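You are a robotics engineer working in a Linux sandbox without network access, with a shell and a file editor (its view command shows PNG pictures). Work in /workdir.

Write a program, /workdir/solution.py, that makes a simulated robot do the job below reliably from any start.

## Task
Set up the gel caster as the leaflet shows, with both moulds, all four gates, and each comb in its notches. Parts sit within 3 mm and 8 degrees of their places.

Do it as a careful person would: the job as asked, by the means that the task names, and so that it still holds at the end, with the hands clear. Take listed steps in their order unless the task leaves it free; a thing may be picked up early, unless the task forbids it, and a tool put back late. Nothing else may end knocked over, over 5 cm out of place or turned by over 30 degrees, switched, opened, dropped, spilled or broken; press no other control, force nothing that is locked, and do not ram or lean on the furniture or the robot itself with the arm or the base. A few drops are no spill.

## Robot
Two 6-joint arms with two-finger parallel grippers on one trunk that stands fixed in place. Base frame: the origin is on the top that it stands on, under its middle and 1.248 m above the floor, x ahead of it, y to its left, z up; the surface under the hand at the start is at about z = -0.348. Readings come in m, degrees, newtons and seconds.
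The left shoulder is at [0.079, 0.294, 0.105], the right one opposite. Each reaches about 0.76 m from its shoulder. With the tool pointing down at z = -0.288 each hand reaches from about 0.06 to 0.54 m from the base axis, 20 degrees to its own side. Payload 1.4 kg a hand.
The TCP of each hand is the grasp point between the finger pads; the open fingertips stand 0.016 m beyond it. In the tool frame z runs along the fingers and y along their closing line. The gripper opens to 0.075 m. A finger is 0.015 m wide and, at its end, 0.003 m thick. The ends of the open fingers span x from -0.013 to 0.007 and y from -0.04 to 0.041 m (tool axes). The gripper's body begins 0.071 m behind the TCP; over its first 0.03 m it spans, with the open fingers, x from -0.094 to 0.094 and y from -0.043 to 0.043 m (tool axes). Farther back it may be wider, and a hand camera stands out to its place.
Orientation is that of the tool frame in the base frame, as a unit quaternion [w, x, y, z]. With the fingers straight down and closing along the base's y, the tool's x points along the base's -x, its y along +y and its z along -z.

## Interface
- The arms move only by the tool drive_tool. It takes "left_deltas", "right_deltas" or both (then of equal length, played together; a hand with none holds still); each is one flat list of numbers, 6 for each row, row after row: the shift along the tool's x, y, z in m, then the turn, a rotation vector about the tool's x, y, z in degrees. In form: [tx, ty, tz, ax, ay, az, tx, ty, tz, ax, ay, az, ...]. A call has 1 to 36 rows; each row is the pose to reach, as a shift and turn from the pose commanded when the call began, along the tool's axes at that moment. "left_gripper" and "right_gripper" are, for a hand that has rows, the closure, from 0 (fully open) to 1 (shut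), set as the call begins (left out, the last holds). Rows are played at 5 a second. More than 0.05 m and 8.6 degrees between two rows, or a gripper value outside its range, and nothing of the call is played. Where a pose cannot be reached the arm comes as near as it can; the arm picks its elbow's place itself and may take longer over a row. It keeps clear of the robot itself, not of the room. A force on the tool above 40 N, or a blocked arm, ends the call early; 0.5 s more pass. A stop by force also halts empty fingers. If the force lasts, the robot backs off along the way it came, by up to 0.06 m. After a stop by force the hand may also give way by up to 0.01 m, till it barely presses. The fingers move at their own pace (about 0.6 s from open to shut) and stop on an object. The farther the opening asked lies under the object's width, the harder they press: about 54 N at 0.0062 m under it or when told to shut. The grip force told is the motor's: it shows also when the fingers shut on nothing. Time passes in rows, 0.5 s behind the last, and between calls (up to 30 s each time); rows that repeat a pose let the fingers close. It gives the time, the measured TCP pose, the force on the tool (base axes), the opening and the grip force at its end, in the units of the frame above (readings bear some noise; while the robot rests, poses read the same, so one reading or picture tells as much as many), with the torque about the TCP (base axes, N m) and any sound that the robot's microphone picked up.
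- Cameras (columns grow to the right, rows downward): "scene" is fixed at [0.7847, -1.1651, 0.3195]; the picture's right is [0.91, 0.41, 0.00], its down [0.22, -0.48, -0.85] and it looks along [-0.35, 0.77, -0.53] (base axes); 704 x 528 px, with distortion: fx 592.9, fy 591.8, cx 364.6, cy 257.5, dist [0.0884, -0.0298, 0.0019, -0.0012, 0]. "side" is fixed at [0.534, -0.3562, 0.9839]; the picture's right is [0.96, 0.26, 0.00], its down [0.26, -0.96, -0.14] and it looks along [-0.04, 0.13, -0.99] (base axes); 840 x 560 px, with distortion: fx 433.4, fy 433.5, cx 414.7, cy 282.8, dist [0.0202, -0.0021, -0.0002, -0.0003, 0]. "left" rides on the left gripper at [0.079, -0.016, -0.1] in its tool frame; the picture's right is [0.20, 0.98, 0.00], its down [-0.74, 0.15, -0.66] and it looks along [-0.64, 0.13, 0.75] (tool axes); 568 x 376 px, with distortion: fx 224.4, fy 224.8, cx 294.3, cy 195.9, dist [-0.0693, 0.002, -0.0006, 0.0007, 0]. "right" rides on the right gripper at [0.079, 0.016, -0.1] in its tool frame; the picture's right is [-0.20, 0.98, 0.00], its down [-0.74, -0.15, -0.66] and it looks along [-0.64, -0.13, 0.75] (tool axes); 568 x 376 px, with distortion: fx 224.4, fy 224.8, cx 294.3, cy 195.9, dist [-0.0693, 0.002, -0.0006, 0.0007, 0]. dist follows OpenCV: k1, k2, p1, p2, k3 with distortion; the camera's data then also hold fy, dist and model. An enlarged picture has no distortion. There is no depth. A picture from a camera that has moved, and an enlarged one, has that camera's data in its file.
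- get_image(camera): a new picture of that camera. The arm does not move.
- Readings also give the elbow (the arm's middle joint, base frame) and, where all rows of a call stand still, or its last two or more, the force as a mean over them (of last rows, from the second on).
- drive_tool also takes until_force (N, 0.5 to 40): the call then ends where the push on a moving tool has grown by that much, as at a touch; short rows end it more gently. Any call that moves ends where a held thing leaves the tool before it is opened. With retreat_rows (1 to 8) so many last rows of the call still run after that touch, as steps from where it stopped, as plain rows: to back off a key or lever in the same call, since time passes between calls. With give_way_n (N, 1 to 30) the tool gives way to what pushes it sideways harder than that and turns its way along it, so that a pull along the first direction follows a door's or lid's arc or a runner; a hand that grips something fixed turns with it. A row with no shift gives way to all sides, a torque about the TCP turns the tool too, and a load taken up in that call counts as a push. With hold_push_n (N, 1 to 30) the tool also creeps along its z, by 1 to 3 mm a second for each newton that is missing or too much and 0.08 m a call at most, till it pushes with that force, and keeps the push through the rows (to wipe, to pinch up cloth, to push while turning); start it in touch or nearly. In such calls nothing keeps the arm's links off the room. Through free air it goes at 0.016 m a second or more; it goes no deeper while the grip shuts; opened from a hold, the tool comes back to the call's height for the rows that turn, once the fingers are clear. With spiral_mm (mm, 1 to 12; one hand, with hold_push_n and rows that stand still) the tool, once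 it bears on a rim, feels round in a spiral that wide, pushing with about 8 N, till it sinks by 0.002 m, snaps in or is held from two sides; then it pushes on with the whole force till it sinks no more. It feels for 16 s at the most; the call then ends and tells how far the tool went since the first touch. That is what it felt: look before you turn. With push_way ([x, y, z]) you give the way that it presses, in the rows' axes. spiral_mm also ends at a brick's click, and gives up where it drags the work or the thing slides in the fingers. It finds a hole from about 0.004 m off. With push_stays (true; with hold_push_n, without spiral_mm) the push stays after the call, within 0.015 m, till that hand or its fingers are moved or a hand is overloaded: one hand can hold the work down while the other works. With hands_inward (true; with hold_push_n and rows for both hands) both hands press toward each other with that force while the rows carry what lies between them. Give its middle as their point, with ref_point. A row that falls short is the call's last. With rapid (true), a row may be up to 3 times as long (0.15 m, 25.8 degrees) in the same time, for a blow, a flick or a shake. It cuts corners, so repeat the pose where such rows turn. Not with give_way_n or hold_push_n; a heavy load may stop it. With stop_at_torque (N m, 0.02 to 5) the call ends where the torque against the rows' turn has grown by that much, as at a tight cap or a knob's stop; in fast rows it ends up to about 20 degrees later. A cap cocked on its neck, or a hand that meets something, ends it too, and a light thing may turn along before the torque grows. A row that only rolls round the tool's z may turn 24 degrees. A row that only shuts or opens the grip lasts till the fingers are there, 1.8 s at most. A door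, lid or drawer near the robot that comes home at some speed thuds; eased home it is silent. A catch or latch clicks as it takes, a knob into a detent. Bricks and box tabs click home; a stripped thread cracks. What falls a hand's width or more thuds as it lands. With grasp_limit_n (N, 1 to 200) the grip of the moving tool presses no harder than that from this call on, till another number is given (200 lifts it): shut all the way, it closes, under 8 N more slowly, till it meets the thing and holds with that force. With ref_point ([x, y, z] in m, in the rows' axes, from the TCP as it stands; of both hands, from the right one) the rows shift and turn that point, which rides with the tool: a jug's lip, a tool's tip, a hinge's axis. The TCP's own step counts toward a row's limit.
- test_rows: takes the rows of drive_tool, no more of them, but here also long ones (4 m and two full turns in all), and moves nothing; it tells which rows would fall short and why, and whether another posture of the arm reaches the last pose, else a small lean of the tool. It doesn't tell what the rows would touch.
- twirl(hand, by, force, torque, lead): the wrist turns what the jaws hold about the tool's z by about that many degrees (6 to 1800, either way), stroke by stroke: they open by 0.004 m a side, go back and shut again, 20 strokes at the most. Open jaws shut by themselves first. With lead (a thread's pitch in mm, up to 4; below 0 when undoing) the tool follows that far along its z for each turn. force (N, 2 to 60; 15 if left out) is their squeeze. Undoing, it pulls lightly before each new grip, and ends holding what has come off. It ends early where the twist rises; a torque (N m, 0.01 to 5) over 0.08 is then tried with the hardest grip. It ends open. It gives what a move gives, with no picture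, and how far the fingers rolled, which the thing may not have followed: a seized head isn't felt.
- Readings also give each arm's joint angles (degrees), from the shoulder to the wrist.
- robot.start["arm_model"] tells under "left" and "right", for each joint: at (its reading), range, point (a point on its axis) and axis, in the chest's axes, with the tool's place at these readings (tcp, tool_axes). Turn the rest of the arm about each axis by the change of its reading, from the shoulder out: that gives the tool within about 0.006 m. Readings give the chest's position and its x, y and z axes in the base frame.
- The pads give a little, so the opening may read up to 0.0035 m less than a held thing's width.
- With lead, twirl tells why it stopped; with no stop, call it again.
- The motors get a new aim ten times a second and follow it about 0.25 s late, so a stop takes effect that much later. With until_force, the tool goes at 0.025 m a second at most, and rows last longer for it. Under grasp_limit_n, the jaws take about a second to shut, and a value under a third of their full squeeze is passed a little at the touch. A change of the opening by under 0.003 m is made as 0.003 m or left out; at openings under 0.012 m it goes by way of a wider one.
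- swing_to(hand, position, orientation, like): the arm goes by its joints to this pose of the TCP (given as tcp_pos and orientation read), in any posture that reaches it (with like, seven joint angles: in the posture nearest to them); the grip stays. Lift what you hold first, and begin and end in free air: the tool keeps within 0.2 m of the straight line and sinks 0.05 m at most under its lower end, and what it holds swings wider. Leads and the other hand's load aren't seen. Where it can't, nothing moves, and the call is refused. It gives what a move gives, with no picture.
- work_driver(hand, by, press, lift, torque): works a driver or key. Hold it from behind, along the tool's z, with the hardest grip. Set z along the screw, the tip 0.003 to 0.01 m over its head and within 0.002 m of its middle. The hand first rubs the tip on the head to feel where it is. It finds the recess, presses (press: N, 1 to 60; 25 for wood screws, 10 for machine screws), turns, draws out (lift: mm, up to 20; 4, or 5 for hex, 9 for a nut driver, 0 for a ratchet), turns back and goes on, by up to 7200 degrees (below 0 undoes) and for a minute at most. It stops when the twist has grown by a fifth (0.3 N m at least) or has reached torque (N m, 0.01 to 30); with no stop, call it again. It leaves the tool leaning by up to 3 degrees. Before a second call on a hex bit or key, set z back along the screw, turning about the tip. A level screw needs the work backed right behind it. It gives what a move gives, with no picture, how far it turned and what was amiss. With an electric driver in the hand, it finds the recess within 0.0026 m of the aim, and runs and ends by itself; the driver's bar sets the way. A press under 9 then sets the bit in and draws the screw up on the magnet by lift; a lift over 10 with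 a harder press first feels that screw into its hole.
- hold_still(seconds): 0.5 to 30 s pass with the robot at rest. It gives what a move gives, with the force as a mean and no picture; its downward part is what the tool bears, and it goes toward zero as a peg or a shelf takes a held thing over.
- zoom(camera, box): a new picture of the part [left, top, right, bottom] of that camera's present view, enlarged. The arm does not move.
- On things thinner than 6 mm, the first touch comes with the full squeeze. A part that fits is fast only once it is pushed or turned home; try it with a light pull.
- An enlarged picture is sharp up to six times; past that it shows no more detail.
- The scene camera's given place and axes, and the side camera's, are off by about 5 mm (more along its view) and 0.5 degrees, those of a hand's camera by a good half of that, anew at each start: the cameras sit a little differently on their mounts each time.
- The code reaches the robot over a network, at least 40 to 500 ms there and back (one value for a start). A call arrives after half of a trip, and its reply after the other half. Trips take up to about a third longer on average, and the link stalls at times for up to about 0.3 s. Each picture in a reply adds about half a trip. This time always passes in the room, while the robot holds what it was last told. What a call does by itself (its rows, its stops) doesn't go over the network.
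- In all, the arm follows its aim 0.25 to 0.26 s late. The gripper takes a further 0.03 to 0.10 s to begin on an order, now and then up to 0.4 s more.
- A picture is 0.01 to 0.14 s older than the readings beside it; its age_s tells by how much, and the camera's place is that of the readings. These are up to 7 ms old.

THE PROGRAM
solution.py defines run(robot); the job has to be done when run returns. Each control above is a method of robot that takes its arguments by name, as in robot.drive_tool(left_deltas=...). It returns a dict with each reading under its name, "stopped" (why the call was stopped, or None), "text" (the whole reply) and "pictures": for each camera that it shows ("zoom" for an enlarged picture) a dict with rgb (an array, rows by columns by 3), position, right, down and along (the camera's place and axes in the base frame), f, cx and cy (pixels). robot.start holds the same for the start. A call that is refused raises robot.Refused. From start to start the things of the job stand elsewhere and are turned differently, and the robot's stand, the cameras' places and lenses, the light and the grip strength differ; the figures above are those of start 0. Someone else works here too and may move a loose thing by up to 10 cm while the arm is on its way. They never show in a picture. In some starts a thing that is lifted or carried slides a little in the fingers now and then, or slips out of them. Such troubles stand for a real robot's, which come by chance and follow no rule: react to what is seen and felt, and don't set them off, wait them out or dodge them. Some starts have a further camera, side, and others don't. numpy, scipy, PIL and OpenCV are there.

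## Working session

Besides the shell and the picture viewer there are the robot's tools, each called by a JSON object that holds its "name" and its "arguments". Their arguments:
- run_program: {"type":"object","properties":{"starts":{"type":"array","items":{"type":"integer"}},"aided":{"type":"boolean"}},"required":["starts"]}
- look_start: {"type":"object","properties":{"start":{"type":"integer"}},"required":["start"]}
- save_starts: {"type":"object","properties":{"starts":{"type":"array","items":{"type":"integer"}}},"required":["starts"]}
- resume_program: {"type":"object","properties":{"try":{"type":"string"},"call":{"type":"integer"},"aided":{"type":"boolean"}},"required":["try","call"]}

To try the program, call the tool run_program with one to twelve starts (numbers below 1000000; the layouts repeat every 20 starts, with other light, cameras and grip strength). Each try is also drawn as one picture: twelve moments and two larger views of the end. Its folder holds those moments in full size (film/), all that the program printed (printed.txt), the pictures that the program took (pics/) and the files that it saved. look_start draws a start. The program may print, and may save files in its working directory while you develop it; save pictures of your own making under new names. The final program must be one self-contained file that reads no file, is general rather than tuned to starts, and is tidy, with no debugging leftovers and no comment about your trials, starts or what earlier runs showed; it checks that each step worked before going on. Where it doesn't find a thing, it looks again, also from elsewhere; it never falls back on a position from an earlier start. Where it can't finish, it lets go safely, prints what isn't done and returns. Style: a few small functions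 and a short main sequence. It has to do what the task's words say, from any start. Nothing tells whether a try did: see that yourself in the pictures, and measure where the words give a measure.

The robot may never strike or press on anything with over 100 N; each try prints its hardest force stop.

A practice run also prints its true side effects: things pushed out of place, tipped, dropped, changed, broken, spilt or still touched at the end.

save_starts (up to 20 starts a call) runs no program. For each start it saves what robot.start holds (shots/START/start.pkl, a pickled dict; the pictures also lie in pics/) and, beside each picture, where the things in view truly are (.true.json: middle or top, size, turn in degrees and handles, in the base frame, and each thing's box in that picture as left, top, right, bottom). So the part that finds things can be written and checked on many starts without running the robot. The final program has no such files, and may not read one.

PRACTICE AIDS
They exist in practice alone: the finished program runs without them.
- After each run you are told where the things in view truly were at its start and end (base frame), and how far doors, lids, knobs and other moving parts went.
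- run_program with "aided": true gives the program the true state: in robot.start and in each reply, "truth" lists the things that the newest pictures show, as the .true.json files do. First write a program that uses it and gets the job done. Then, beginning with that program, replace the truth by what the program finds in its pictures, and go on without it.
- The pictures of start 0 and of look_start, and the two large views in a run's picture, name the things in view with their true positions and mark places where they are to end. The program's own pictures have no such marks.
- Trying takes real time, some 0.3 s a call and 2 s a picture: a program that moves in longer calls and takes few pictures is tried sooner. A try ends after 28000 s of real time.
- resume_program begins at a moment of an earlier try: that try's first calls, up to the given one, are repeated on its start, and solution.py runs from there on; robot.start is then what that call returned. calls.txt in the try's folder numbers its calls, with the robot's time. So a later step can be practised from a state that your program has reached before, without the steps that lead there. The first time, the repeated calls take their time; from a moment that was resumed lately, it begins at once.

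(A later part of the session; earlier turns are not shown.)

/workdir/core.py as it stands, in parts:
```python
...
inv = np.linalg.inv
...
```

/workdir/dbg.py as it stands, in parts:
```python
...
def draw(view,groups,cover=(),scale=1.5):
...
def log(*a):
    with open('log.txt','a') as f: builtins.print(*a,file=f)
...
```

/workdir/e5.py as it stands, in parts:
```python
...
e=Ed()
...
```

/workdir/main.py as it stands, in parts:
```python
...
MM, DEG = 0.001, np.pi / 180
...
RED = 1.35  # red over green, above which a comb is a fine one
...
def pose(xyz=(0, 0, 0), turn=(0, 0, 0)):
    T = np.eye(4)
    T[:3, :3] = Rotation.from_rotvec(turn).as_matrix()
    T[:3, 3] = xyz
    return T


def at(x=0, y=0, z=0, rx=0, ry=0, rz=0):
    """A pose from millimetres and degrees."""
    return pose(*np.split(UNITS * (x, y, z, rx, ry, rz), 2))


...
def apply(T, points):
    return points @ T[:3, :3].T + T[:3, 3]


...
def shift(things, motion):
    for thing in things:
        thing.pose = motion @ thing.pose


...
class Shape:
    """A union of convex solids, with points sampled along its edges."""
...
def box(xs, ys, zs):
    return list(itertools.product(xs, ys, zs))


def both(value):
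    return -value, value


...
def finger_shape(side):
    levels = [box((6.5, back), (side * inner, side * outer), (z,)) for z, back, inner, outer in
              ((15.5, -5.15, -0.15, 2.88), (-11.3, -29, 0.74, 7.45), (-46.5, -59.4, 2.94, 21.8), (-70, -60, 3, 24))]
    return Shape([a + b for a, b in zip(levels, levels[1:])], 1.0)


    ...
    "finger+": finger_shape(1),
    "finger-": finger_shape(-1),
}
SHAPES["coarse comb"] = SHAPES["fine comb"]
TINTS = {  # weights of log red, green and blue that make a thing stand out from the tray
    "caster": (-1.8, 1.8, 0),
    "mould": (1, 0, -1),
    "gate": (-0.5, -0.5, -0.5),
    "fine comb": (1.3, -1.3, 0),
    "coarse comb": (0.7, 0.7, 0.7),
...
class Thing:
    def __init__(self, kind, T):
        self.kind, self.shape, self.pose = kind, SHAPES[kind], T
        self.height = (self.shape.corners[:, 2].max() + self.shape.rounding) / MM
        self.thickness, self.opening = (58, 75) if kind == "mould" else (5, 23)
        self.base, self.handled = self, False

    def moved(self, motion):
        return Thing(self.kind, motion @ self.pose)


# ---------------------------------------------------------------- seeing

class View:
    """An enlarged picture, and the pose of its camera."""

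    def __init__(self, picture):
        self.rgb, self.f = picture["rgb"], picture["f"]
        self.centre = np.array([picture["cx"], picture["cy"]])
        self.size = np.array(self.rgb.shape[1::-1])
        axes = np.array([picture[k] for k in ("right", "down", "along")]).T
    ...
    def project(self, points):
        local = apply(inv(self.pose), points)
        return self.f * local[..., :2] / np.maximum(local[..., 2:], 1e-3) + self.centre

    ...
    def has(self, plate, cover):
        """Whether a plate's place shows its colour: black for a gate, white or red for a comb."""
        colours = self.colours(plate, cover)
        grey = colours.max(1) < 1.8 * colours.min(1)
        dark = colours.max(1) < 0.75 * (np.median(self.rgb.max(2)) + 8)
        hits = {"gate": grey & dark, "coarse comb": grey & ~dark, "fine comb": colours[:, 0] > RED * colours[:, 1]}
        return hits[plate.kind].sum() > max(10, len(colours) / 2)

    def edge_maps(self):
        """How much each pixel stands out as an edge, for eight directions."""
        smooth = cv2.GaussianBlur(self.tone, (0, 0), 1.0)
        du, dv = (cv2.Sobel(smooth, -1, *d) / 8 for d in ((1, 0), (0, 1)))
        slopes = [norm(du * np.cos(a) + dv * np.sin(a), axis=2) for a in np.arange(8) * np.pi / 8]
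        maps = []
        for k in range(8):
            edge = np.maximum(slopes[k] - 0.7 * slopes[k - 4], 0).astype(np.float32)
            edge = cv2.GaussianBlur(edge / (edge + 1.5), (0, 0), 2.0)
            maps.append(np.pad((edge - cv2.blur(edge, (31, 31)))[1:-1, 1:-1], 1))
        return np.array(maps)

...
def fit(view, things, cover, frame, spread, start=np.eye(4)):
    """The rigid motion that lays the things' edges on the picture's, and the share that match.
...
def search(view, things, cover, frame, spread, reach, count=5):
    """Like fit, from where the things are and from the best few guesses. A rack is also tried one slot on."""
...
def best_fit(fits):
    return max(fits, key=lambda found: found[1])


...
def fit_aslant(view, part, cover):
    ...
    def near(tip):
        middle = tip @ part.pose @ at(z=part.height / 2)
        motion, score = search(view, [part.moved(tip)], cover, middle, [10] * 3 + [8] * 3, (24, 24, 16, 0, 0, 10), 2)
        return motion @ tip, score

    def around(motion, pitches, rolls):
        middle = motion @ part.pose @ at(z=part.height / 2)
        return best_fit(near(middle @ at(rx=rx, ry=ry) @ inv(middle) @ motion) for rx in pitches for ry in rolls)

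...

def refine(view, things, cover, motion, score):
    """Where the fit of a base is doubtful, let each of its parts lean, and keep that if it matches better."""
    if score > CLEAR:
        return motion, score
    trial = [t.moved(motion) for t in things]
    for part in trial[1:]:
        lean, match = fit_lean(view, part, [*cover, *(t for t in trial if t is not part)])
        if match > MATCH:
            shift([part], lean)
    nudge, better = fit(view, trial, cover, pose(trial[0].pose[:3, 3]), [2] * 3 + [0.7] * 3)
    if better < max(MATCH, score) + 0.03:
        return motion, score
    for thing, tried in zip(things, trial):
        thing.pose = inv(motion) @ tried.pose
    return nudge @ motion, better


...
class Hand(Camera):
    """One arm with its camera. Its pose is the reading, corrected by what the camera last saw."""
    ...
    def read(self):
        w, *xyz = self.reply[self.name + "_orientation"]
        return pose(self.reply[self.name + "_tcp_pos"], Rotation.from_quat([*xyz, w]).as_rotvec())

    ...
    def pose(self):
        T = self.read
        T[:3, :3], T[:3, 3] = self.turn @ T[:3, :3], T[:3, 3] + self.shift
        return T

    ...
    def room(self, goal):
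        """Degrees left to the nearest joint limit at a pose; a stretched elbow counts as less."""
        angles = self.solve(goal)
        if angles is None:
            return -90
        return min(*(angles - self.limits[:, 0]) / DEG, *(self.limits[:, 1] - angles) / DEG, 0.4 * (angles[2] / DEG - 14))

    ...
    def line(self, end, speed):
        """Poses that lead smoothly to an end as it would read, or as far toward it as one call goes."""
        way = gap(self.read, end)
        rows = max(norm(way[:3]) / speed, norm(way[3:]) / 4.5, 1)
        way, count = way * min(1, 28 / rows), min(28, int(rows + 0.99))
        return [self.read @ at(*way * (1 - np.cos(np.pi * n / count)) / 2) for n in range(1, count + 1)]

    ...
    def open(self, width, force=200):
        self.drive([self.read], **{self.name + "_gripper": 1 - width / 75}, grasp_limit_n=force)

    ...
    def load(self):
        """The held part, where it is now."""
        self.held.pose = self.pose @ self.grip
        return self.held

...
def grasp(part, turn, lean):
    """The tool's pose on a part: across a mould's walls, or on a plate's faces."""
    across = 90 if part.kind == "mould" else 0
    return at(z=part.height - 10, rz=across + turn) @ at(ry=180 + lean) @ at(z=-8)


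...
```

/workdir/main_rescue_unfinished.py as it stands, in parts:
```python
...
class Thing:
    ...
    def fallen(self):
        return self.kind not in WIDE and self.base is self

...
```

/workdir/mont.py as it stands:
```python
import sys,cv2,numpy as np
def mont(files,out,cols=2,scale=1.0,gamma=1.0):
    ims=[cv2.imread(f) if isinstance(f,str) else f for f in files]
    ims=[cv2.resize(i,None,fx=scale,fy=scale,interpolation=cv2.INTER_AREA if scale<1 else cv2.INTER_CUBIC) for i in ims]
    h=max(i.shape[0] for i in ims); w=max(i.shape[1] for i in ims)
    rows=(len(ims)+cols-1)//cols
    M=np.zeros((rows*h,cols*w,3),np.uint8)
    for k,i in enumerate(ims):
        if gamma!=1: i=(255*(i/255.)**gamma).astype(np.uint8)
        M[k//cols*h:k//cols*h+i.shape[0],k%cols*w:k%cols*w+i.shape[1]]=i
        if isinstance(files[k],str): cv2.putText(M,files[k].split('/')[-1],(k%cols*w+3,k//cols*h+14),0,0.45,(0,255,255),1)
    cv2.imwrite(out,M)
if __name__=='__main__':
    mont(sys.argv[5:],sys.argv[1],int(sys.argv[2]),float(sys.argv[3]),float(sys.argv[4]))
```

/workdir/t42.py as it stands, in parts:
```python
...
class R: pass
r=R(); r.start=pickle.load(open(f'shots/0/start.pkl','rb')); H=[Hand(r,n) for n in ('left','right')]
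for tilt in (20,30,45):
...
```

{"name": "run_program", "arguments": {"starts": [660,661,662,663,664,666,668,669], "aided": true}}

```text
start 660: the program ran to its end; ended at 648 s after 299 calls; force stops 0; side effects: none; picture: runs/036_start660/film.png
truly, at the start (base frame, m): gel mould middle [0.353, -0.155, -0.329], turned 90.0 degrees; casting gate middle [0.409, -0.28, -0.316], turned 90.0 degrees; coarse comb middle [0.409, 0.36, -0.315], turned 90.0 degrees; casting gate middle [0.365, -0.28, -0.316], turned 90.0 degrees; fine comb middle [0.365, 0.36, -0.315], turned 90.0 degrees; gel mould middle [0.353, 0.235, -0.329], turned 90.0 degrees; casting gate middle [0.321, -0.28, -0.316], turned 90.0 degrees; fine comb middle [0.277, 0.36, -0.315], turned 90.0 degrees; casting gate middle [0.277, -0.28, -0.316], turned 90.0 degrees; coarse comb middle [0.321, 0.36, -0.315], turned 90.0 degrees; foil cap middle [0.035, -0.225, -0.182], turned -85.0 degrees
truly, at the end (base frame, m): gel mould middle [0.353, -0.016, -0.315], turned 90.0 degrees; casting gate middle [0.407, -0.016, -0.31], turned 90.0 degrees; coarse comb middle [0.354, 0.096, -0.302], turned 90.0 degrees; casting gate middle [0.342, -0.084, -0.332], turned 86.0 degrees; fine comb middle [0.381, 0.095, -0.296], turned 87.0 degrees; gel mould middle [0.354, 0.096, -0.315], turned 90.0 degrees; casting gate middle [0.3, 0.095, -0.31], turned 90.0 degrees; fine comb middle [0.258, 0.2, -0.341], turned -45.0 degrees; casting gate middle [0.407, 0.096, -0.31], turned 90.0 degrees; coarse comb middle [0.321, -0.018, -0.302], turned 90.0 degrees; foil cap middle [0.035, -0.225, -0.182], turned -85.0 degrees; remote control middle [-0.02, -0.515, 0.01], turned -98.0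 degrees; gate holder middle [0.343, -0.28, -0.334], turned 90.0 degrees; comb holder middle [0.342, 0.36, -0.328], turned 90.0 degrees
truly, parts that move: film box flap turns from 0 (shut) to 120 (open) degrees: 16 at the start, 16 to 16 on the way, 16 at the end; rear unit fourth drawer slides from 0 (shut) to 300 (open) mm: 0 at the start, 0 to 0 on the way, 0 at the end
The gel caster is set up.
notes ['refined caster 0.60>0.68', 'refined caster 0.62>0.69']
looks 91 min score 0.63 median 0.75 real 877 cpu 142

start 661: the program ran to its end; ended at 533 s after 342 calls; force stops 0; side effects: none; picture: runs/036_start661/film.png
truly, at the start (base frame, m): gel mould middle [0.353, -0.155, -0.329], turned 90.0 degrees; casting gate middle [0.409, -0.28, -0.316], turned 90.0 degrees; coarse comb middle [0.409, 0.36, -0.315], turned 90.0 degrees; casting gate middle [0.365, -0.28, -0.316], turned 90.0 degrees; fine comb middle [0.365, 0.36, -0.315], turned 90.0 degrees; gel mould middle [0.353, 0.235, -0.329], turned 90.0 degrees; casting gate middle [0.321, -0.28, -0.316], turned 90.0 degrees; fine comb middle [0.277, 0.36, -0.315], turned 90.0 degrees; casting gate middle [0.277, -0.28, -0.316], turned 90.0 degrees; coarse comb middle [0.321, 0.36, -0.315], turned 90.0 degrees; foil cap middle [0.035, -0.225, -0.182], turned -85.0 degrees
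truly, at the end (base frame, m): gel mould middle [0.353, -0.016, -0.315], turned 90.0 degrees; casting gate middle [0.439, -0.132, -0.341], turned 82.0 degrees; coarse comb middle [0.366, 0.105, -0.284], turned 86.0 degrees; casting gate middle [0.299, -0.016, -0.31], turned 90.0 degrees; fine comb middle [0.321, 0.098, -0.302], turned 90.0 degrees; gel mould middle [0.353, 0.096, -0.315], turned 90.0 degrees; casting gate middle [0.3, 0.096, -0.31], turned 90.0 degrees; fine comb middle [0.349, -0.006, -0.291], turned 103.0 degrees; casting gate middle [0.407, 0.096, -0.31], turned 90.0 degrees; coarse comb middle [0.322, -0.015, -0.302], turned 90.0 degrees; foil cap middle [0.035, -0.225, -0.182], turned -85.0 degrees; remote control middle [-0.02, -0.515, 0.01], turned -98.0 degrees; comb holder middle [0.343, 0.36, -0.328], turned 90.0 degrees; gate holder middle [0.343, -0.28, -0.334], turned 90.0 degrees
truly, parts that move: film box flap turns from 0 (shut) to 120 (open) degrees: 16 at the start, 16 to 16 on the way, 16 at the end; rear unit fourth drawer slides from 0 (shut) to 300 (open) mm: 0 at the start, 0 to 0 on the way, 0 at the end
The gel caster is set up.
notes ['#161 jam gate']
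looks 112 min score 0.64 median 0.76 real 775 cpu 137

start 662: the program ran to its end; ended at 654 s after 349 calls; force stops 0; side effects: none; picture: runs/036_start662/film.png
truly, at the start (base frame, m): gel mould middle [0.353, -0.105, -0.329], turned 90.0 degrees; casting gate middle [0.409, -0.23, -0.316], turned 90.0 degrees; coarse comb middle [0.409, 0.41, -0.315], turned 90.0 degrees; casting gate middle [0.365, -0.23, -0.316], turned 90.0 degrees; fine comb middle [0.365, 0.41, -0.315], turned 90.0 degrees; gel mould middle [0.353, 0.285, -0.329], turned 90.0 degrees; casting gate middle [0.321, -0.23, -0.316], turned 90.0 degrees; fine comb middle [0.277, 0.41, -0.315], turned 90.0 degrees; casting gate middle [0.277, -0.23, -0.316], turned 90.0 degrees; coarse comb middle [0.321, 0.41, -0.315], turned 90.0 degrees; foil cap middle [0.035, -0.175, -0.182], turned -85.0 degrees
truly, at the end (base frame, m): gel mould middle [0.353, 0.034, -0.315], turned 90.0 degrees; casting gate middle [0.366, -0.131, -0.327], turned 90.0 degrees; coarse comb middle [0.321, 0.034, -0.302], turned 90.0 degrees; casting gate middle [0.407, 0.145, -0.31], turned 90.0 degrees; fine comb middle [0.361, 0.146, -0.297], turned 90.0 degrees; gel mould middle [0.353, 0.145, -0.315], turned 90.0 degrees; casting gate middle [0.3, 0.146, -0.31], turned 90.0 degrees; fine comb middle [0.321, 0.147, -0.302], turned 90.0 degrees; casting gate middle [0.407, 0.034, -0.31], turned 90.0 degrees; coarse comb middle [0.319, 0.225, -0.334], turned 90.0 degrees; foil cap middle [0.035, -0.175, -0.182], turned -85.0 degrees; remote control middle [-0.02, -0.465, 0.01], turned -98.0 degrees; comb holder middle [0.341, 0.41, -0.328], turned 90.0 degrees; gate holder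 middle [0.342, -0.23, -0.334], turned 90.0 degrees
truly, parts that move: film box flap turns from 0 (shut) to 120 (open) degrees: 16 at the start, 16 to 16 on the way, 16 at the end
The gel caster is set up.
notes ['#65 find mould', 'refined caster 0.68>0.72']
looks 106 min score 0.49 median 0.75 real 870 cpu 145

start 663: the program ran to its end; ended at 562 s after 304 calls; force stops 0; side effects: none; picture: runs/036_start663/film.png
truly, at the start (base frame, m): gel mould middle [0.353, -0.155, -0.329], turned 90.0 degrees; casting gate middle [0.409, -0.28, -0.316], turned 90.0 degrees; coarse comb middle [0.409, 0.36, -0.315], turned 90.0 degrees; casting gate middle [0.365, -0.28, -0.316], turned 90.0 degrees; fine comb middle [0.365, 0.36, -0.315], turned 90.0 degrees; gel mould middle [0.353, 0.235, -0.329], turned 90.0 degrees; casting gate middle [0.321, -0.28, -0.316], turned 90.0 degrees; fine comb middle [0.277, 0.36, -0.315], turned 90.0 degrees; casting gate middle [0.277, -0.28, -0.316], turned 90.0 degrees; coarse comb middle [0.321, 0.36, -0.315], turned 90.0 degrees; foil cap middle [0.035, -0.225, -0.182], turned -85.0 degrees
truly, at the end (base frame, m): gel mould middle [0.353, -0.015, -0.315], turned 90.0 degrees; casting gate middle [0.407, -0.015, -0.31], turned 90.0 degrees; coarse comb middle [0.354, 0.096, -0.302], turned 90.0 degrees; casting gate middle [0.299, -0.016, -0.31], turned 90.0 degrees; fine comb middle [0.321, 0.097, -0.302], turned 90.0 degrees; gel mould middle [0.354, 0.096, -0.315], turned 90.0 degrees; casting gate middle [0.316, -0.157, -0.327], turned 91.0 degrees; fine comb middle [0.279, 0.135, -0.316], turned 109.0 degrees; casting gate middle [0.407, 0.096, -0.31], turned 90.0 degrees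; coarse comb middle [0.342, 0.24, -0.321], turned -98.0 degrees; foil cap middle [0.035, -0.225, -0.182], turned -85.0 degrees; remote control middle [-0.02, -0.515, 0.01], turned -98.0 degrees; comb holder middle [0.343, 0.36, -0.328], turned 91.0 degrees; gate holder middle [0.344, -0.281, -0.334], turned 90.0 degrees
truly, parts that move: rear unit fourth drawer slides from 0 (shut) to 300 (open) mm: 0 at the start, 0 to 0 on the way, 0 at the end; film box flap turns from 0 (shut) to 120 (open) degrees: 16 at the start, 16 to 16 on the way, 16 at the end
The gel caster is set up.
notes []
looks 93 min score 0.67 median 0.73 real 744 cpu 121

start 664: the program ran to its end; ended at 560 s after 339 calls; force stops 0; side effects: none; picture: runs/036_start664/film.png
truly, at the start (base frame, m): gel mould middle [0.297, 0.105, 0.019], turned -90.0 degrees; casting gate middle [0.241, 0.23, 0.032], turned -90.0 degrees; coarse comb middle [0.241, -0.41, 0.033], turned -90.0 degrees; casting gate middle [0.285, 0.23, 0.032], turned -90.0 degrees; fine comb middle [0.285, -0.41, 0.033], turned -90.0 degrees; gel mould middle [0.297, -0.285, 0.019], turned -90.0 degrees; casting gate middle [0.329, 0.23, 0.032], turned -90.0 degrees; fine comb middle [0.373, -0.41, 0.033], turned -90.0 degrees; casting gate middle [0.373, 0.23, 0.032], turned -90.0 degrees; coarse comb middle [0.329, -0.41, 0.033], turned -90.0 degrees; gate holder middle [0.307, 0.23, 0.014], turned -90.0 degrees; comb holder middle [0.307, -0.41, 0.02], turned -90.0 degrees; gel caster middle [0.288, -0.09, 0.023], turned -90.0 degrees; gel kit tray middle [0.307, -0.09, 0.006], turned -90.0 degrees; leaflet middle [0.26, 0.607, 0.133], turned -68.0 degrees; foil cap middle [0.615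, 0.175, 0.166], turned 95.0 degrees
truly, at the end (base frame, m): gel mould middle [0.297, -0.034, 0.033], turned -90.0 degrees; casting gate middle [0.243, -0.146, 0.038], turned -90.0 degrees; coarse comb middle [0.29, -0.08, 0.063], turned -90.0 degrees; casting gate middle [0.195, -0.019, 0.017], turned -47.0 degrees; fine comb middle [0.265, -0.036, 0.046], turned -90.0 degrees; gel mould middle [0.297, -0.146, 0.033], turned -90.0 degrees; casting gate middle [0.35, -0.146, 0.038], turned -90.0 degrees; fine comb middle [0.297, -0.147, 0.046], turned -90.0 degrees; casting gate middle [0.351, -0.033, 0.038], turned -90.0 degrees; coarse comb middle [0.339, -0.211, 0.028], turned 73.0 degrees; comb holder middle [0.311, -0.41, 0.02], turned -91.0 degrees; gate holder middle [0.312, 0.23, 0.014], turned -90.0 degrees; foil cap middle [0.615, 0.175, 0.166], turned 95.0 degrees; conical flask middle [0.615, 0.175, 0.088], turned 95.0 degrees; gel caster middle [0.288, -0.09, 0.023], turned -90.0 degrees; gel kit tray middle [0.307, -0.09, 0.006], turned -90.0 degrees
truly, parts that move: film box flap turns from 0 (shut) to 120 (open) degrees: 16 at the start, 16 to 16 on the way, 16 at the end; rear unit fourth drawer slides from 0 (shut) to 300 (open) mm: 0 at the start, 0 to 0 on the way, 0 at the end
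The gel caster is set up.
notes ['#65 find mould', 'refined caster 0.64>0.68', 'refined caster 0.60>0.64']
looks 102 min score 0.28 median 0.72 real 827 cpu 170

start 666: the program ran to its end; ended at 695 s after 393 calls; force stops 0; side effects: none; picture: runs/036_start666/film.png
truly, at the start (base frame, m): gel mould middle [0.353, -0.255, -0.329], turned 90.0 degrees; casting gate middle [0.409, -0.38, -0.316], turned 90.0 degrees; coarse comb middle [0.409, 0.26, -0.315], turned 90.0 degrees; casting gate middle [0.365, -0.38, -0.316], turned 90.0 degrees; fine comb middle [0.365, 0.26, -0.315], turned 90.0 degrees; gel mould middle [0.353, 0.135, -0.329], turned 90.0 degrees; casting gate middle [0.321, -0.38, -0.316], turned 90.0 degrees; fine comb middle [0.277, 0.26, -0.315], turned 90.0 degrees; casting gate middle [0.277, -0.38, -0.316], turned 90.0 degrees; coarse comb middle [0.321, 0.26, -0.315], turned 90.0 degrees
truly, at the end (base frame, m): gel mould middle [0.353, -0.117, -0.315], turned 90.0 degrees; casting gate middle [0.407, -0.117, -0.31], turned 90.0 degrees; coarse comb middle [0.408, 0.26, -0.315], turned 90.0 degrees; casting gate middle [0.479, -0.121, -0.337], turned 90.0 degrees; fine comb middle [0.364, 0.26, -0.315], turned 90.0 degrees; gel mould middle [0.353, -0.004, -0.315], turned 90.0 degrees; casting gate middle [0.299, -0.117, -0.31], turned 90.0 degrees; fine comb middle [0.354, -0.118, -0.302], turned 90.0 degrees; casting gate middle [0.3, -0.005, -0.31], turned 90.0 degrees; coarse comb middle [0.333, -0.054, -0.309], turned 89.0 degrees; remote control middle [-0.02, -0.615, 0.01], turned -98.0 degrees; comb holder middle [0.342, 0.26, -0.328], turned 90.0 degrees; gate holder middle [0.342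, -0.38, -0.334], turned 90.0 degrees
truly, parts that move: film box flap turns from 0 (shut) to 120 (open) degrees: 16 at the start, 16 to 16 on the way, 16 at the end; rear unit fourth drawer slides from 0 (shut) to 300 (open) mm: 0 at the start, 0 to 0 on the way, 0 at the end
Stopped: the coarse comb does not go in.
Not in place: fine comb, coarse comb
notes ['#38 stopped in row 5 (left hand): the held thing left the to', '#302 jam coarse comb', '#314 jam coarse comb', '#324 jam coarse comb', '#334 jam coarse comb', '#348 jam coarse comb', '#362 jam coarse comb', '#380 jam coarse comb']
looks 138 min score 0.70 median 0.76 real 1085 cpu 156

start 668: the program ran to its end; ended at 581 s after 330 calls; force stops 0; side effects: none; picture: runs/036_start668/film.png
truly, at the start (base frame, m): gel mould middle [0.403, -0.205, -0.329], turned 90.0 degrees; casting gate middle [0.459, -0.33, -0.316], turned 90.0 degrees; coarse comb middle [0.459, 0.31, -0.315], turned 90.0 degrees; casting gate middle [0.415, -0.33, -0.316], turned 90.0 degrees; fine comb middle [0.415, 0.31, -0.315], turned 90.0 degrees; gel mould middle [0.403, 0.185, -0.329], turned 90.0 degrees; casting gate middle [0.371, -0.33, -0.316], turned 90.0 degrees; fine comb middle [0.327, 0.31, -0.315], turned 90.0 degrees; casting gate middle [0.327, -0.33, -0.316], turned 90.0 degrees; coarse comb middle [0.371, 0.31, -0.315], turned 90.0 degrees; film box flap middle [0.006, 0.182, -0.211], turned to 16.0 degrees (shut 0.0, open 120.0)
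truly, at the end (base frame, m): gel mould middle [0.403, -0.066, -0.315], turned 90.0 degrees; casting gate middle [0.457, -0.067, -0.31], turned 89.0 degrees; coarse comb middle [0.403, 0.046, -0.302], turned 90.0 degrees; casting gate middle [0.457, 0.046, -0.31], turned 90.0 degrees; fine comb middle [0.378, 0.056, -0.282], turned 91.0 degrees; gel mould middle [0.403, 0.045, -0.315], turned 90.0 degrees; casting gate middle [0.334, -0.218, -0.341], turned -95.0 degrees; fine comb middle [0.37, 0.187, -0.341], turned 96.0 degrees; casting gate middle [0.349, 0.045, -0.31], turned 90.0 degrees; coarse comb middle [0.371, -0.066, -0.302], turned 90.0 degrees; remote control middle [0.03, -0.565, 0.01], turned -98.0 degrees; comb holder middle [0.392, 0.31, -0.328], turned 90.0 degrees; gate holder middle [0.394, -0.33, -0.334], turned 89.0 degrees
truly, parts that move: film box flap turns from 0 (shut) to 120 (open) degrees: 16 at the start, 16 to 16 on the way, 16 at the end; rear unit fourth drawer slides from 0 (shut) to 300 (open) mm: 0 at the start, 0 to 0 on the way, 0 at the end
The gel caster is set up.
notes ['#40 stopped in row 5 (right hand): the held thing left the t']
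looks 104 min score 0.70 median 0.76 real 784 cpu 133

start 669: the program ran to its end; ended at 517 s after 282 calls; force stops 0; side effects: none; picture: runs/036_start669/film.png
truly, at the start (base frame, m): gel mould middle [0.297, 0.205, 0.019], turned -90.0 degrees; casting gate middle [0.241, 0.33, 0.032], turned -90.0 degrees; coarse comb middle [0.241, -0.31, 0.033], turned -90.0 degrees; casting gate middle [0.285, 0.33, 0.032], turned -90.0 degrees; fine comb middle [0.285, -0.31, 0.033], turned -90.0 degrees; gel mould middle [0.297, -0.185, 0.019], turned -90.0 degrees; casting gate middle [0.329, 0.33, 0.032], turned -90.0 degrees; fine comb middle [0.373, -0.31, 0.033], turned -90.0 degrees; casting gate middle [0.373, 0.33, 0.032], turned -90.0 degrees; coarse comb middle [0.329, -0.31, 0.033], turned -90.0 degrees; comb holder middle [0.307, -0.31, 0.02], turned -90.0 degrees; gate holder middle [0.307, 0.33, 0.014], turned -90.0 degrees; foil cap middle [0.615, 0.275, 0.166], turned 95.0 degrees; gel caster middle [0.288, 0.01, 0.023], turned -90.0 degrees; gel kit tray middle [0.307, 0.01, 0.006], turned -90.0 degrees; conical flask middle [0.615, 0.275, 0.088], turned 95.0 degrees
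truly, at the end (base frame, m): gel mould middle [0.297, 0.067, 0.033], turned -90.0 degrees; casting gate middle [0.35, 0.067, 0.038], turned -90.0 degrees; coarse comb middle [0.274, -0.104, 0.047], turned 83.0 degrees; casting gate middle [0.35, -0.045, 0.038], turned -90.0 degrees; fine comb middle [0.329, -0.047, 0.046], turned -90.0 degrees; gel mould middle [0.297, -0.045, 0.033], turned -90.0 degrees; casting gate middle [0.296, 0.175, 0.021], turned -91.0 degrees; fine comb middle [0.312, -0.122, 0.015], turned -89.0 degrees; casting gate middle [0.243, 0.067, 0.038], turned -90.0 degrees; coarse comb middle [0.329, 0.066, 0.046], turned -90.0 degrees; comb holder middle [0.314, -0.31, 0.02], turned -90.0 degrees; gate holder middle [0.31, 0.33, 0.014], turned -90.0 degrees; foil cap middle [0.615, 0.275, 0.166], turned 95.0 degrees; conical flask middle [0.615, 0.275, 0.088], turned 95.0 degrees; gel caster middle [0.288, 0.01, 0.023], turned -90.0 degrees; gel kit tray middle [0.307, 0.01, 0.006], turned -90.0 degrees
truly, parts that move: film box flap turns from 0 (shut) to 120 (open) degrees: 16 at the start, 16 to 16 on the way, 16 at the end; rear unit fourth drawer slides from 0 (shut) to 300 (open) mm: 0 at the start, 0 to 0 on the way, 0 at the end
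The gel caster is set up.
notes []
looks 84 min score 0.65 median 0.75 real 713 cpu 121
```

```bash
cd /workdir && cp main_v9.py solution.py && cat > t55.py <<'E'
import glob,pickle,cv2,numpy as np
from main import *
from mont import mont
ims=[]
for f in sorted(glob.glob('runs/036_*/E*.pkl')):
    d=pickle.load(open(f,'rb')); v=d['views'][-1]; t=d['true']
    u,w=v.project(np.array(t['centre'])).astype(int) if t else (284,188)
    u=np.clip(u,90,478); w=np.clip(w,80,296)
    im=np.ascontiguousarray(v.rgb[w-80:w+80,u-90:u+90,::-1]); cv2.putText(im,f[14:17]+f[-6:-4],(2,12),0,.4,(0,255,255)); ims.append(im)
mont(ims,'v/e.png',6,1.1,0.75)
E
python t55.py
```

```text
(no output)
```

View /workdir/v/e.png

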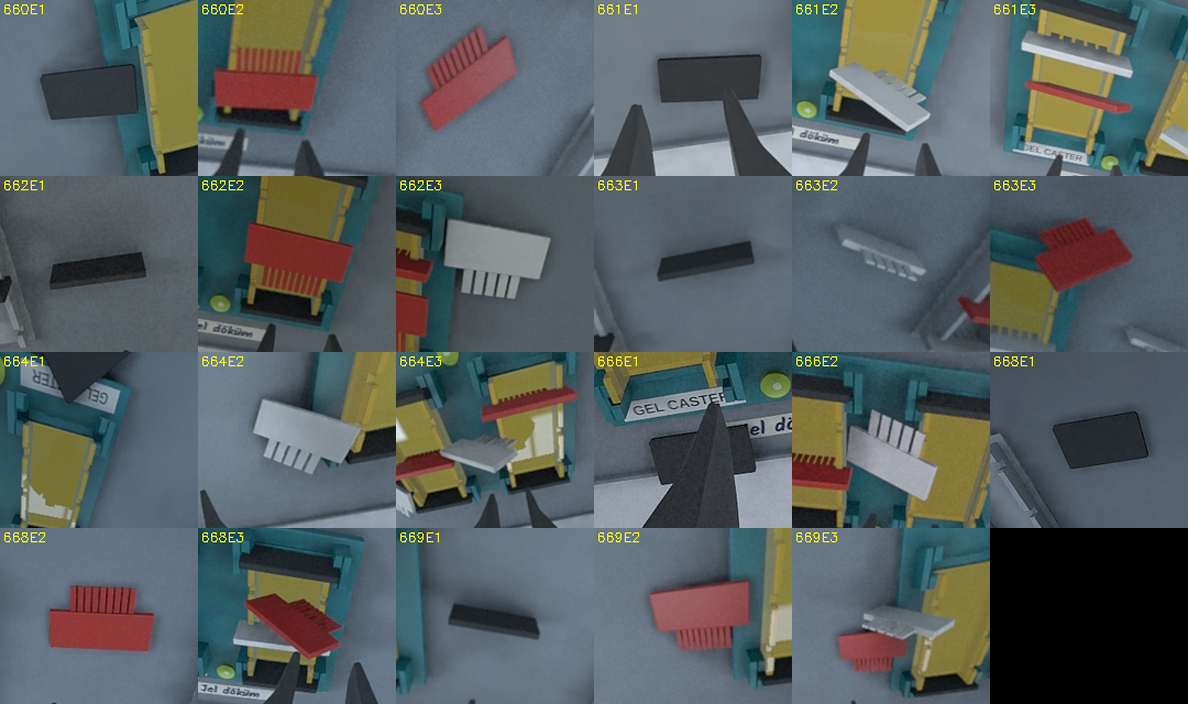

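```bash
cd /workdir && cat > t56.py <<'E'
import glob,pickle,cv2,time,sys,numpy as np
from main import *
from mont import mont
import dbg
def mask(self,kind):
    colours=cv2.GaussianBlur(self.rgb+np.float32(8),(0,0),0.7)
    light=colours.max(2)/np.median(colours.max(2)); grey=colours.max(2)<1.6*colours.min(2)
    return {"gate":grey&(light<0.75),"coarse comb":grey&(light>1.25),"fine comb":colours[...,0]>RED*colours[...,1]}[kind]
def patches(view,kind,cover):
    m=np.uint8(mask(view,kind))
    for t in cover: cv2.fillConvexPoly(m,cv2.convexHull(np.int32(view.project(apply(t.pose,t.shape.corners)))),0)
    m=cv2.morphologyEx(m,cv2.MORPH_OPEN,np.ones((3,3),np.uint8))
    return [c[:,0] for c in cv2.findContours(m,cv2.RETR_EXTERNAL,cv2.CHAIN_APPROX_SIMPLE)[0] if cv2.contourArea(c)>150]
TURNS=Rotation.random(20000,random_state=0).as_matrix()
TEETH=np.array(box(both(21.5),(0,),(-17,)))*MM
def silhouettes(view,plate,patch,level):
    corners=np.vstack([plate.shape.corners,*([TEETH] if 'comb' in plate.kind else [])])
    rays=np.c_[patch-view.centre,np.full(len(patch),view.f)]
    eye=view.pose@pose(turn=Rotation.align_vectors([rays.mean(0)],[[0,0,1]])[0].as_rotvec())
    rays=rays@view.pose[:3,:3].T@eye[:3,:3]
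    ways=np.array([[np.cos(a),np.sin(a)] for a in np.arange(24)*np.pi/12])
    seen=(rays[:,:2]/rays[:,2:]@ways.T).max(0)
    model=(ways@TURNS[:,:2]@corners.T).max(2)+plate.shape.rounding
    depth=model.mean(1)/seen.mean()
    rest=depth[:,None]*seen-model
    xyz=np.c_[rest@ways/12,depth]
    miss=abs(rest-xyz[:,:2]@ways.T).mean(1)/MM
    low=((eye[2,:3]@TURNS)@corners.T).min(1)/MM+apply(eye,xyz)[:,2]/MM-level
    miss+=0.03*np.maximum(abs(low-20)-35,0)
    out=[]
    for n in np.argsort(miss)[:12]: out.append((miss[n],eye@pose(xyz[n],Rotation.from_matrix(TURNS[n]).as_rotvec())))
    return out
if __name__=='__main__':
  ims=[]
  for f in sorted(glob.glob('runs/036_*/E*.pkl')):
    d=pickle.load(open(f,'rb')); v=d['views'][-1]; t=d['true']; cover=[Thing(*a) for a in d['things'] if 'finger' in a[0]]; t0=time.time()
    known=[Thing(*a) for a in d['things'] if a[0]==d['kind']]
    res=[]
    for p in patches(v,d['kind'],cover):
        for miss,T in silhouettes(v,Thing(d['kind'],at()),p,d['level']):
            if miss>2: continue
            pl=Thing(d['kind'],T); mo,sc=fit(v,[pl],cover,T@at(z=pl.height/2),[8]*3+[8]*3); pl=pl.moved(mo)
            c=apply(pl.pose,np.array([0,0,.017 if d['kind']=='gate' else .0055]))
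            if t and norm(c[:2]-t['centre'][:2])>.03: other=True
            else: other=False
            res.append((sc-0.1*miss,sc,miss,pl,c,other))
    mine=sorted([r for r in res if not r[5]],key=lambda r:-r[0])
    if not mine: print(f[14:],'none'); continue
    _,sc,miss,pl,c,_=mine[0]
    print(f[14:20],d['kind'][:4],'sc %.2f miss %.2f'%(sc,miss),'err',(c-t['centre'])*1e3,'tilt %.0f true %.0f'%(np.degrees(np.arccos(pl.pose[2,2])),t['tilt']),'others %.2f'%max([r[0] for r in res if r[5] and all(norm((k.pose@at(z=k.height/2)-r[3].pose@at(z=k.height/2))[:2,3])>.02 for k in known)] or [0]),'%.1fs'%(time.time()-t0))
    u,w=v.project(np.array(t['centre'])).astype(int); u=np.clip(u,90,478); w=np.clip(w,80,296)
    im=dbg.draw(v,[[],[pl]],cover,1.0); a,b=v.project(apply(pl.pose,np.array([0,0,-.01]))).astype(int); cv2.circle(im,(int(a),int(b)),3,(255,0,0),-1)
    im=np.ascontiguousarray(im[w-80:w+80,u-90:u+90]); cv2.putText(im,f[14:17]+f[-6:-4],(2,12),0,.4,(0,255,255)); ims.append(im)
  mont(ims,'v/e.png',6,1.1)
E
python t56.py
```

```text
660/E1.pkl none
660/E2 fine sc 0.79 miss 0.81 err [-2.6 -24.3 0.0] tilt 89 true 90 others 0.00 0.3s
660/E3 fine sc 0.78 miss 0.66 err [-0.9 -27.5 -7.1] tilt 94 true 90 others 0.69 0.6s
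661/E1 gate sc 0.81 miss 0.79 err [-5.3 11.6 -0.1] tilt 92 true 90 others 0.70 2.9s
661/E2 coar sc 0.81 miss 0.83 err [-1.7 -3.9 8.1] tilt 39 true 37 others 0.68 1.2s
661/E3 fine sc 0.81 miss 0.29 err [2.2 -3.7 8.5] tilt 39 true 36 others 0.00 0.4s
662/E1 gate sc 0.83 miss 0.81 err [2.2 -2.7 3.8] tilt 2 true 0 others 0.52 1.0s
662/E2 fine sc 0.82 miss 0.49 err [-0.8 -2.5 2.2] tilt 94 true 90 others 0.00 0.4s
662/E3 coar sc 0.84 miss 0.49 err [0.1 -1.3 -1.7] tilt 99 true 90 others 0.00 0.9s
663/E1 gate sc 0.82 miss 0.68 err [-2.3 8.6 1.9] tilt 178 true 0 others 0.61 1.3s
663/E2.pkl none
663/E3 fine sc 0.68 miss 0.72 err [-6.7 -9.8 -6.9] tilt 61 true 49 others 0.55 0.7s
664/E1 gate sc 0.63 miss 1.30 err [18.3 -8.4 54.3] tilt 85 true 102 others 0.76 3.0s
664/E2 coar sc 0.66 miss 1.57 err [-2.3 -13.5 -14.9] tilt 105 true 90 others 0.60 1.3s
664/E3.pkl none
666/E1.pkl none
666/E2 coar sc 0.77 miss 0.78 err [20.5 8.0 -18.0] tilt 76 true 92 others 0.62 0.7s
668/E1 gate sc 0.83 miss 0.51 err [2.5 8.9 -2.2] tilt 96 true 90 others 0.64 1.9s
668/E2 fine sc 0.81 miss 0.43 err [-0.1 1.3 4.2] tilt 90 true 90 others 0.34 0.6s
668/E3 fine sc 0.80 miss 1.03 err [1.6 1.5 1.8] tilt 47 true 48 others 0.73 0.7s
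669/E1 gate sc 0.83 miss 1.43 err [2.0 -0.9 2.8] tilt 179 true 0 others 0.64 1.9s
669/E2 fine sc 0.80 miss 0.50 err [4.2 5.5 -0.9] tilt 96 true 90 others 0.70 0.6s
669/E3.pkl none
```

```bash
cd /workdir && cat > t57.py <<'E'
import pickle,types,numpy as np
from main import *
st=pickle.load(open('shots/0/start.pkl','rb')); rb=types.SimpleNamespace(start=st)
L,R=Hand(rb,'left'),Hand(rb,'right'); print(L.limits.T/DEG)
part=Thing('fine comb',at())
def edge(end,turn,lean): return at(30*end,0,part.height/2,rx=-90)@at(rz=turn)@at(ry=180+lean)@at(z=-14)
out=[]
for x,y,z,rz,rx,ry in itertools.product((300,340,380),(-60,-30,0,30),(110,150),(-20,0,20,40),(25,35,45,55),(-20,0,20)):
    S=at(x,y,z,rz=rz)@at(ry=ry)@at(rx=rx)
    a=L.room(S@edge(1,0,0))
    if a<8: continue
    r=[a,L.room(S@edge(-1,0,0)),L.room(S@edge(1,0,0)@at(z=-50))]+[R.room(S@at(z=l)@grasp(part,0,-15)) for l in (0,55)]
    out.append((min(r),x,y,z,rz,rx,ry,np.round(r)))
for o in sorted(out,key=lambda o:-o[0])[:8]: print(o)
for o in [o for o in sorted(out,key=lambda o:-o[0]) if o[3]==150 and o[6]==0][:4]: print(o)
print(edge(1,0,0).round(3))
E
time python t57.py
```

```text
[[-148.  -88.    2.  -88.    2. -118.]
 [ 173.  118.  175.   88.  178.  118.]]
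(np.float64(42.871094190280274), 300, 0, 110, 20, 45, -20, array([44., 43., 44., 46., 44.]))
(np.float64(42.28319196201315), 300, -30, 110, 20, 45, -20, array([42., 45., 42., 45., 44.]))
(np.float64(41.94525490479422), 300, -60, 110, 20, 35, -20, array([45., 42., 46., 46., 43.]))
(np.float64(41.85662222002466), 300, -30, 110, 0, 35, -20, array([42., 43., 42., 42., 46.]))
(np.float64(40.653262343328464), 340, 0, 110, 20, 45, -20, array([41., 45., 41., 43., 41.]))
(np.float64(40.4136819786814), 300, 30, 110, 0, 45, -20, array([41., 44., 40., 41., 42.]))
(np.float64(40.108701039980026), 340, 30, 110, 20, 45, -20, array([42., 44., 42., 41., 40.]))
(np.float64(39.910488318041615), 340, -60, 110, 20, 35, -20, array([42., 45., 43., 43., 40.]))
(np.float64(33.36554791336672), 300, 0, 150, 0, 35, 0, array([36., 41., 34., 37., 33.]))
(np.float64(32.17409806417947), 300, 30, 150, 0, 35, 0, array([36., 41., 34., 35., 32.]))
(np.float64(31.156201010870713), 300, -30, 150, 0, 35, 0, array([35., 40., 34., 38., 31.]))
(np.float64(30.638873649905243), 300, 0, 150, 20, 55, 0, array([33., 37., 31., 38., 34.]))
[[-1.     0.     0.     0.03 ]
 [-0.     0.    -1.     0.014]
 [-0.    -1.    -0.     0.014]
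 [ 0.     0.     0.     1.   ]]
real	0m12.395s
user	0m12.293s
sys	0m0.112s
```

```bash
cd /workdir && python - <<'E'
s=open('t57.py').read()
s=s.replace("(-20,0,20,40),(25,35,45,55),(-20,0,20)","(10,20,30,40,50),(25,35,45),(-20,0)").replace("(300,340,380),(-60,-30,0,30),(110,150)","(300,330),(-60,-30,0,30),(130,)")
s=s.replace("r=[a,L.room(S@edge(-1,0,0)),L.room(S@edge(1,0,0)@at(z=-50))]","r=[min(L.room(S@edge(e,t,l)@at(z=b)) for e in (1,-1) for b,l in ((0,-15),(0,15),(-50,0))) for t in (0,180)]").replace("o[3]==150 and ","").replace("print(edge(1,0,0).round(3))","").replace("[:8]","[:4]")
open('t57.py','w').write(s)
E
python t57.py | sed 's/np.float64//'
```

```text
[[-148.  -88.    2.  -88.    2. -118.]
 [ 173.  118.  175.   88.  178.  118.]]
((22.136816254613237), 300, -60, 130, 50, 25, -20, array([28., 22., 37., 23.]))
((21.449788570778974), 300, 30, 130, 50, 35, -20, array([24., 21., 33., 29.]))
((21.364157468794748), 300, 0, 130, 50, 35, -20, array([21., 24., 34., 26.]))
((20.704798823400022), 300, -30, 130, 50, 25, -20, array([29., 21., 36., 27.]))
((16.155678183326533), 300, -30, 130, 30, 45, 0, array([29., 16., 34., 18.]))
((16.083963894217884), 300, -30, 130, 30, 35, 0, array([29., 17., 31., 16.]))
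((14.374291203631582), 300, 0, 130, 30, 25, 0, array([26., 16., 28., 14.]))
((13.727896285017646), 300, 0, 130, 30, 35, 0, array([31., 14., 31., 19.]))
```

```bash
cd /workdir && cp main_v9.py main.py && cat > e51.py <<'E'
s=open('main_v9.py').read()
def rep(a,b):
    global s
    assert s.count(a)==1,(s.count(a),a); s=s.replace(a,b)
rep('''    "finger-": finger_shape(-1),
}
''','''    "finger-": finger_shape(-1),
    "palm": Shape([box(both(94), both(43), (-115, -71))], 8.0),
}
TEETH = np.array(box(both(20.7), (0,), (-16.2,))) * MM  # the corners at the tips of a comb's teeth
''')
rep('''        self.thickness, self.opening = (58, 75) if kind == "mould" else (5, 23)
        self.base, self.handled = self, False
''','''        self.base, self.handled = self, False

    @property
    def middle(self):
        return self.pose @ at(z=self.height / 2)

    @property
    def stray(self):
        """Whether this is a gate or comb that has fallen."""
        return self.base is self and self.kind.endswith(("gate", "comb"))

    def width(self, grip):
        """Its width between the fingers of a tool that has this pose on it."""
        return (np.ptp(self.shape.corners @ grip[:3, 1]) + 2 * self.shape.rounding) / MM
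''')
rep('''    def edge_maps(self):
''','''    def patches(self, kind, cover):
        """The outlines of the patches that stand out in a plate's colour, faintly or strongly."""
        colours = cv2.GaussianBlur(np.log(self.rgb + np.float32(8)), (0, 0), 0.8)
        tint = colours @ np.float32(TINTS[kind])
        tint = (tint - np.median(tint)) * ((np.ptp(colours, axis=2) < 0.5) | (kind == "fine comb"))
        for thing in cover:
            cv2.fillConvexPoly(tint, cv2.convexHull(np.int32(self.project(apply(thing.pose, thing.shape.corners)))), 0)
        masks = [cv2.morphologyEx(np.uint8(tint > least), cv2.MORPH_OPEN, None) for least in (0.1, 0.2, 0.35, 0.6, 0.9)]
        outlines = [line for mask in masks for line in cv2.findContours(mask, cv2.RETR_LIST, cv2.CHAIN_APPROX_SIMPLE)[0]]
        return [line[:, 0] for line in outlines if cv2.contourArea(line) > 300]

    def edge_maps(self):
''')
rep('''        middle = tip @ part.pose @ at(z=part.height / 2)
        motion, score = search(view, [part.moved(tip)], cover, middle, [10] * 3 + [8] * 3, (24, 24, 16, 0, 0, 10), 2)
''','''        tipped = part.moved(tip)
        motion, score = search(view, [tipped], cover, tipped.middle, [10] * 3 + [8] * 3, (24, 24, 16, 0, 0, 10), 2)
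''')
rep('''        middle = motion @ part.pose @ at(z=part.height / 2)
''','''        middle = motion @ part.middle
''')
rep('''def refine(view''','''def silhouettes(view, plate, cover, level):
    """Poses a little over a level in which a plate would fill a patch of its colour, each with its misfit (mm)."""
    corners = np.vstack([plate.shape.corners, TEETH]) if "comb" in plate.kind else plate.shape.corners
    turns = Rotation.random(20000, 0).as_matrix()
    ways = np.array([(np.cos(a), np.sin(a)) for a in np.arange(0, 360, 15) * DEG])
    extents = (ways @ turns[:, :2] @ corners.T).max(2) + plate.shape.rounding
    for patch in view.patches(plate.kind, cover):
        rays = np.c_[patch - view.centre, np.full(len(patch), view.f)] @ view.pose[:3, :3].T
        eye = pose(view.pose[:3, 3], Rotation.align_vectors([rays.mean(0)], [[0, 0, 1]])[0].as_rotvec())
        rays = rays @ eye[:3, :3]
        seen = (rays[:, :2] / rays[:, 2:] @ ways.T).max(0)
        depths = extents.mean(1, keepdims=True) / seen.mean()
        places = np.c_[(depths * seen - extents) @ ways * 2 / len(ways), depths]
        lowest = ((eye[2, :3] @ turns @ corners.T).min(1) + apply(eye, places)[:, 2]) / MM - level
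        misfit = abs(depths * seen - extents - places[:, :2] @ ways.T).mean(1) / MM
        misfit += 0.03 * abs(lowest - np.clip(lowest, -15, 55))
        for n in np.argsort(misfit)[:8]:
            if misfit[n] < 2:
                yield eye @ pose(places[n], Rotation.from_matrix(turns[n]).as_rotvec()), misfit[n]


def fit_stray(view, plate, cover, level, others):
    """The pose of a plate that may lie any way and is none of the others, and how well it matches."""
    fits = [(plate.pose, 0)]
    for T, misfit in silhouettes(view, plate, cover, level):
        guess = Thing(plate.kind, T)
        motion, score = fit(view, [guess], cover, guess.middle, [8] * 6)
        shift([guess], motion)
        if view.has(guess, cover) and not any(
                norm((t.middle - guess.middle)[:2, 3]) < 30 * MM and abs(np.diag(inv(t.pose) @ guess.pose)).min() > 0.96
                for t in others):
            fits.append((guess.pose, score - 0.06 * misfit))
    return best_fit(fits)


def refine(view''')
open('main.py','w').write(s)
E
python e51.py && cat > t58.py <<'E'
import glob,pickle,cv2,time,sys,numpy as np
import main as m
from main import *
from mont import mont
import dbg
ims=[]; bf=m.best_fit; A=[]
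m.best_fit=lambda f:(A.append(f),bf(f))[1]
for f in sorted(glob.glob('runs/036_*/E*.pkl')):
    d=pickle.load(open(f,'rb')); v=d['views'][-1]; t=d['true']; cover=[Thing(*a) for a in d['things'] if 'finger' in a[0]]; t0=time.time()
    known=[Thing(*a) for a in d['things'] if a[0]==d['kind']]
    T,sc=fit_stray(v,Thing(d['kind'],d['last']),cover,d['level'],known); pl=Thing(d['kind'],T)
    oth=max([(s,k) for k,(P,s) in enumerate(A[-1]) if norm(v.project(Thing(d['kind'],P).middle[:3,3])-v.project(pl.middle[:3,3]))>30] or [(0,0)])
    c=apply(pl.pose,np.array([0,0,.017 if d['kind']=='gate' else .0055]))
    print(f[14:20],d['kind'][:4],'sc %.2f'%sc,'err',((c-t['centre'])*1e3).round().astype(int),'tilt %.0f true %.0f'%(np.degrees(np.arccos(pl.pose[2,2])),t['tilt']),'other %.2f'%oth[0],'%.0fs'%(time.time()-t0))
    for p,s in ((pl,sc),(Thing(d['kind'],A[-1][oth[1]][0]),oth[0])):
        if (p is pl and (s<0.72 or norm(c-t['centre'])>.02)) or (p is not pl and s>0.6):
            u,w=v.project(p.middle[:3,3]).astype(int); u=np.clip(u,90,478); w=np.clip(w,80,296)
            im=dbg.draw(v,[[],[p]],cover,1.0); a,b=v.project(apply(p.pose,np.array([0,0,-.01]))).astype(int); cv2.circle(im,(int(a),int(b)),3,(255,0,0),-1)
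            im=np.ascontiguousarray(im[w-80:w+80,u-90:u+90]); cv2.putText(im,f[14:17]+f[-6:-4]+' %.2f'%s+('' if p is pl else ' other'),(2,12),0,.4,(0,255,255)); ims.append(im)
mont(ims,'v/e.png',6,1.1)
E
python t58.py
```

```text
660/E1 gate sc 0.80 err [ 1 -8  1] tilt 90 true 91 other 0.76 6s
660/E2 fine sc 0.75 err [ -2 -24  -1] tilt 88 true 90 other 0.00 1s
660/E3 fine sc 0.75 err [ -1 -28  -7] tilt 94 true 90 other 0.74 3s
661/E1 gate sc 0.80 err [-5 12 -1] tilt 92 true 90 other 0.76 5s
661/E2 coar sc 0.82 err [ -46 -133   -5] tilt 156 true 37 other 0.77 5s
661/E3 fine sc 0.79 err [ 4 -4  4] tilt 35 true 36 other 0.00 1s
662/E1 gate sc 0.80 err [ 2 -3  3] tilt 2 true 0 other 0.77 3s
662/E2 fine sc 0.79 err [-1 -2  2] tilt 93 true 90 other 0.00 2s
662/E3 coar sc 0.81 err [ 0 -1  0] tilt 103 true 90 other 0.72 3s
663/E1 gate sc 0.78 err [-3  9  3] tilt 2 true 0 other 0.74 4s
663/E2 coar sc 0.76 err [-20  87   2] tilt 70 true 180 other 0.74 4s
663/E3 fine sc 0.67 err [ 75 193  12] tilt 9 true 49 other 0.66 3s
664/E1 gate sc 0.77 err [  44 -101   74] tilt 38 true 102 other 0.72 7s
664/E2 coar sc 0.78 err [-1 -1  1] tilt 99 true 90 other 0.65 5s
664/E3 coar sc 0.77 err [-90 -23  15] tilt 65 true 46 other 0.76 6s
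666/E1 gate sc 0.82 err [184  45  62] tilt 115 true 71 other 0.77 4s
666/E2 coar sc 0.74 err [ 22   8 -22] tilt 72 true 92 other 0.73 2s
668/E1 gate sc 0.82 err [ 3  9 -2] tilt 83 true 90 other 0.69 5s
668/E2 fine sc 0.79 err [0 1 5] tilt 90 true 90 other 0.56 3s
668/E3 fine sc 0.78 err [-10 134 -61] tilt 88 true 48 other 0.76 3s
669/E1 gate sc 0.80 err [95 13 49] tilt 88 true 0 other 0.77 6s
669/E2 fine sc 0.78 err [ 4  5 -1] tilt 94 true 90 other 0.71 5s
669/E3 coar sc 0.80 err [ 83 193   7] tilt 50 true 128 other 0.77 4s
```

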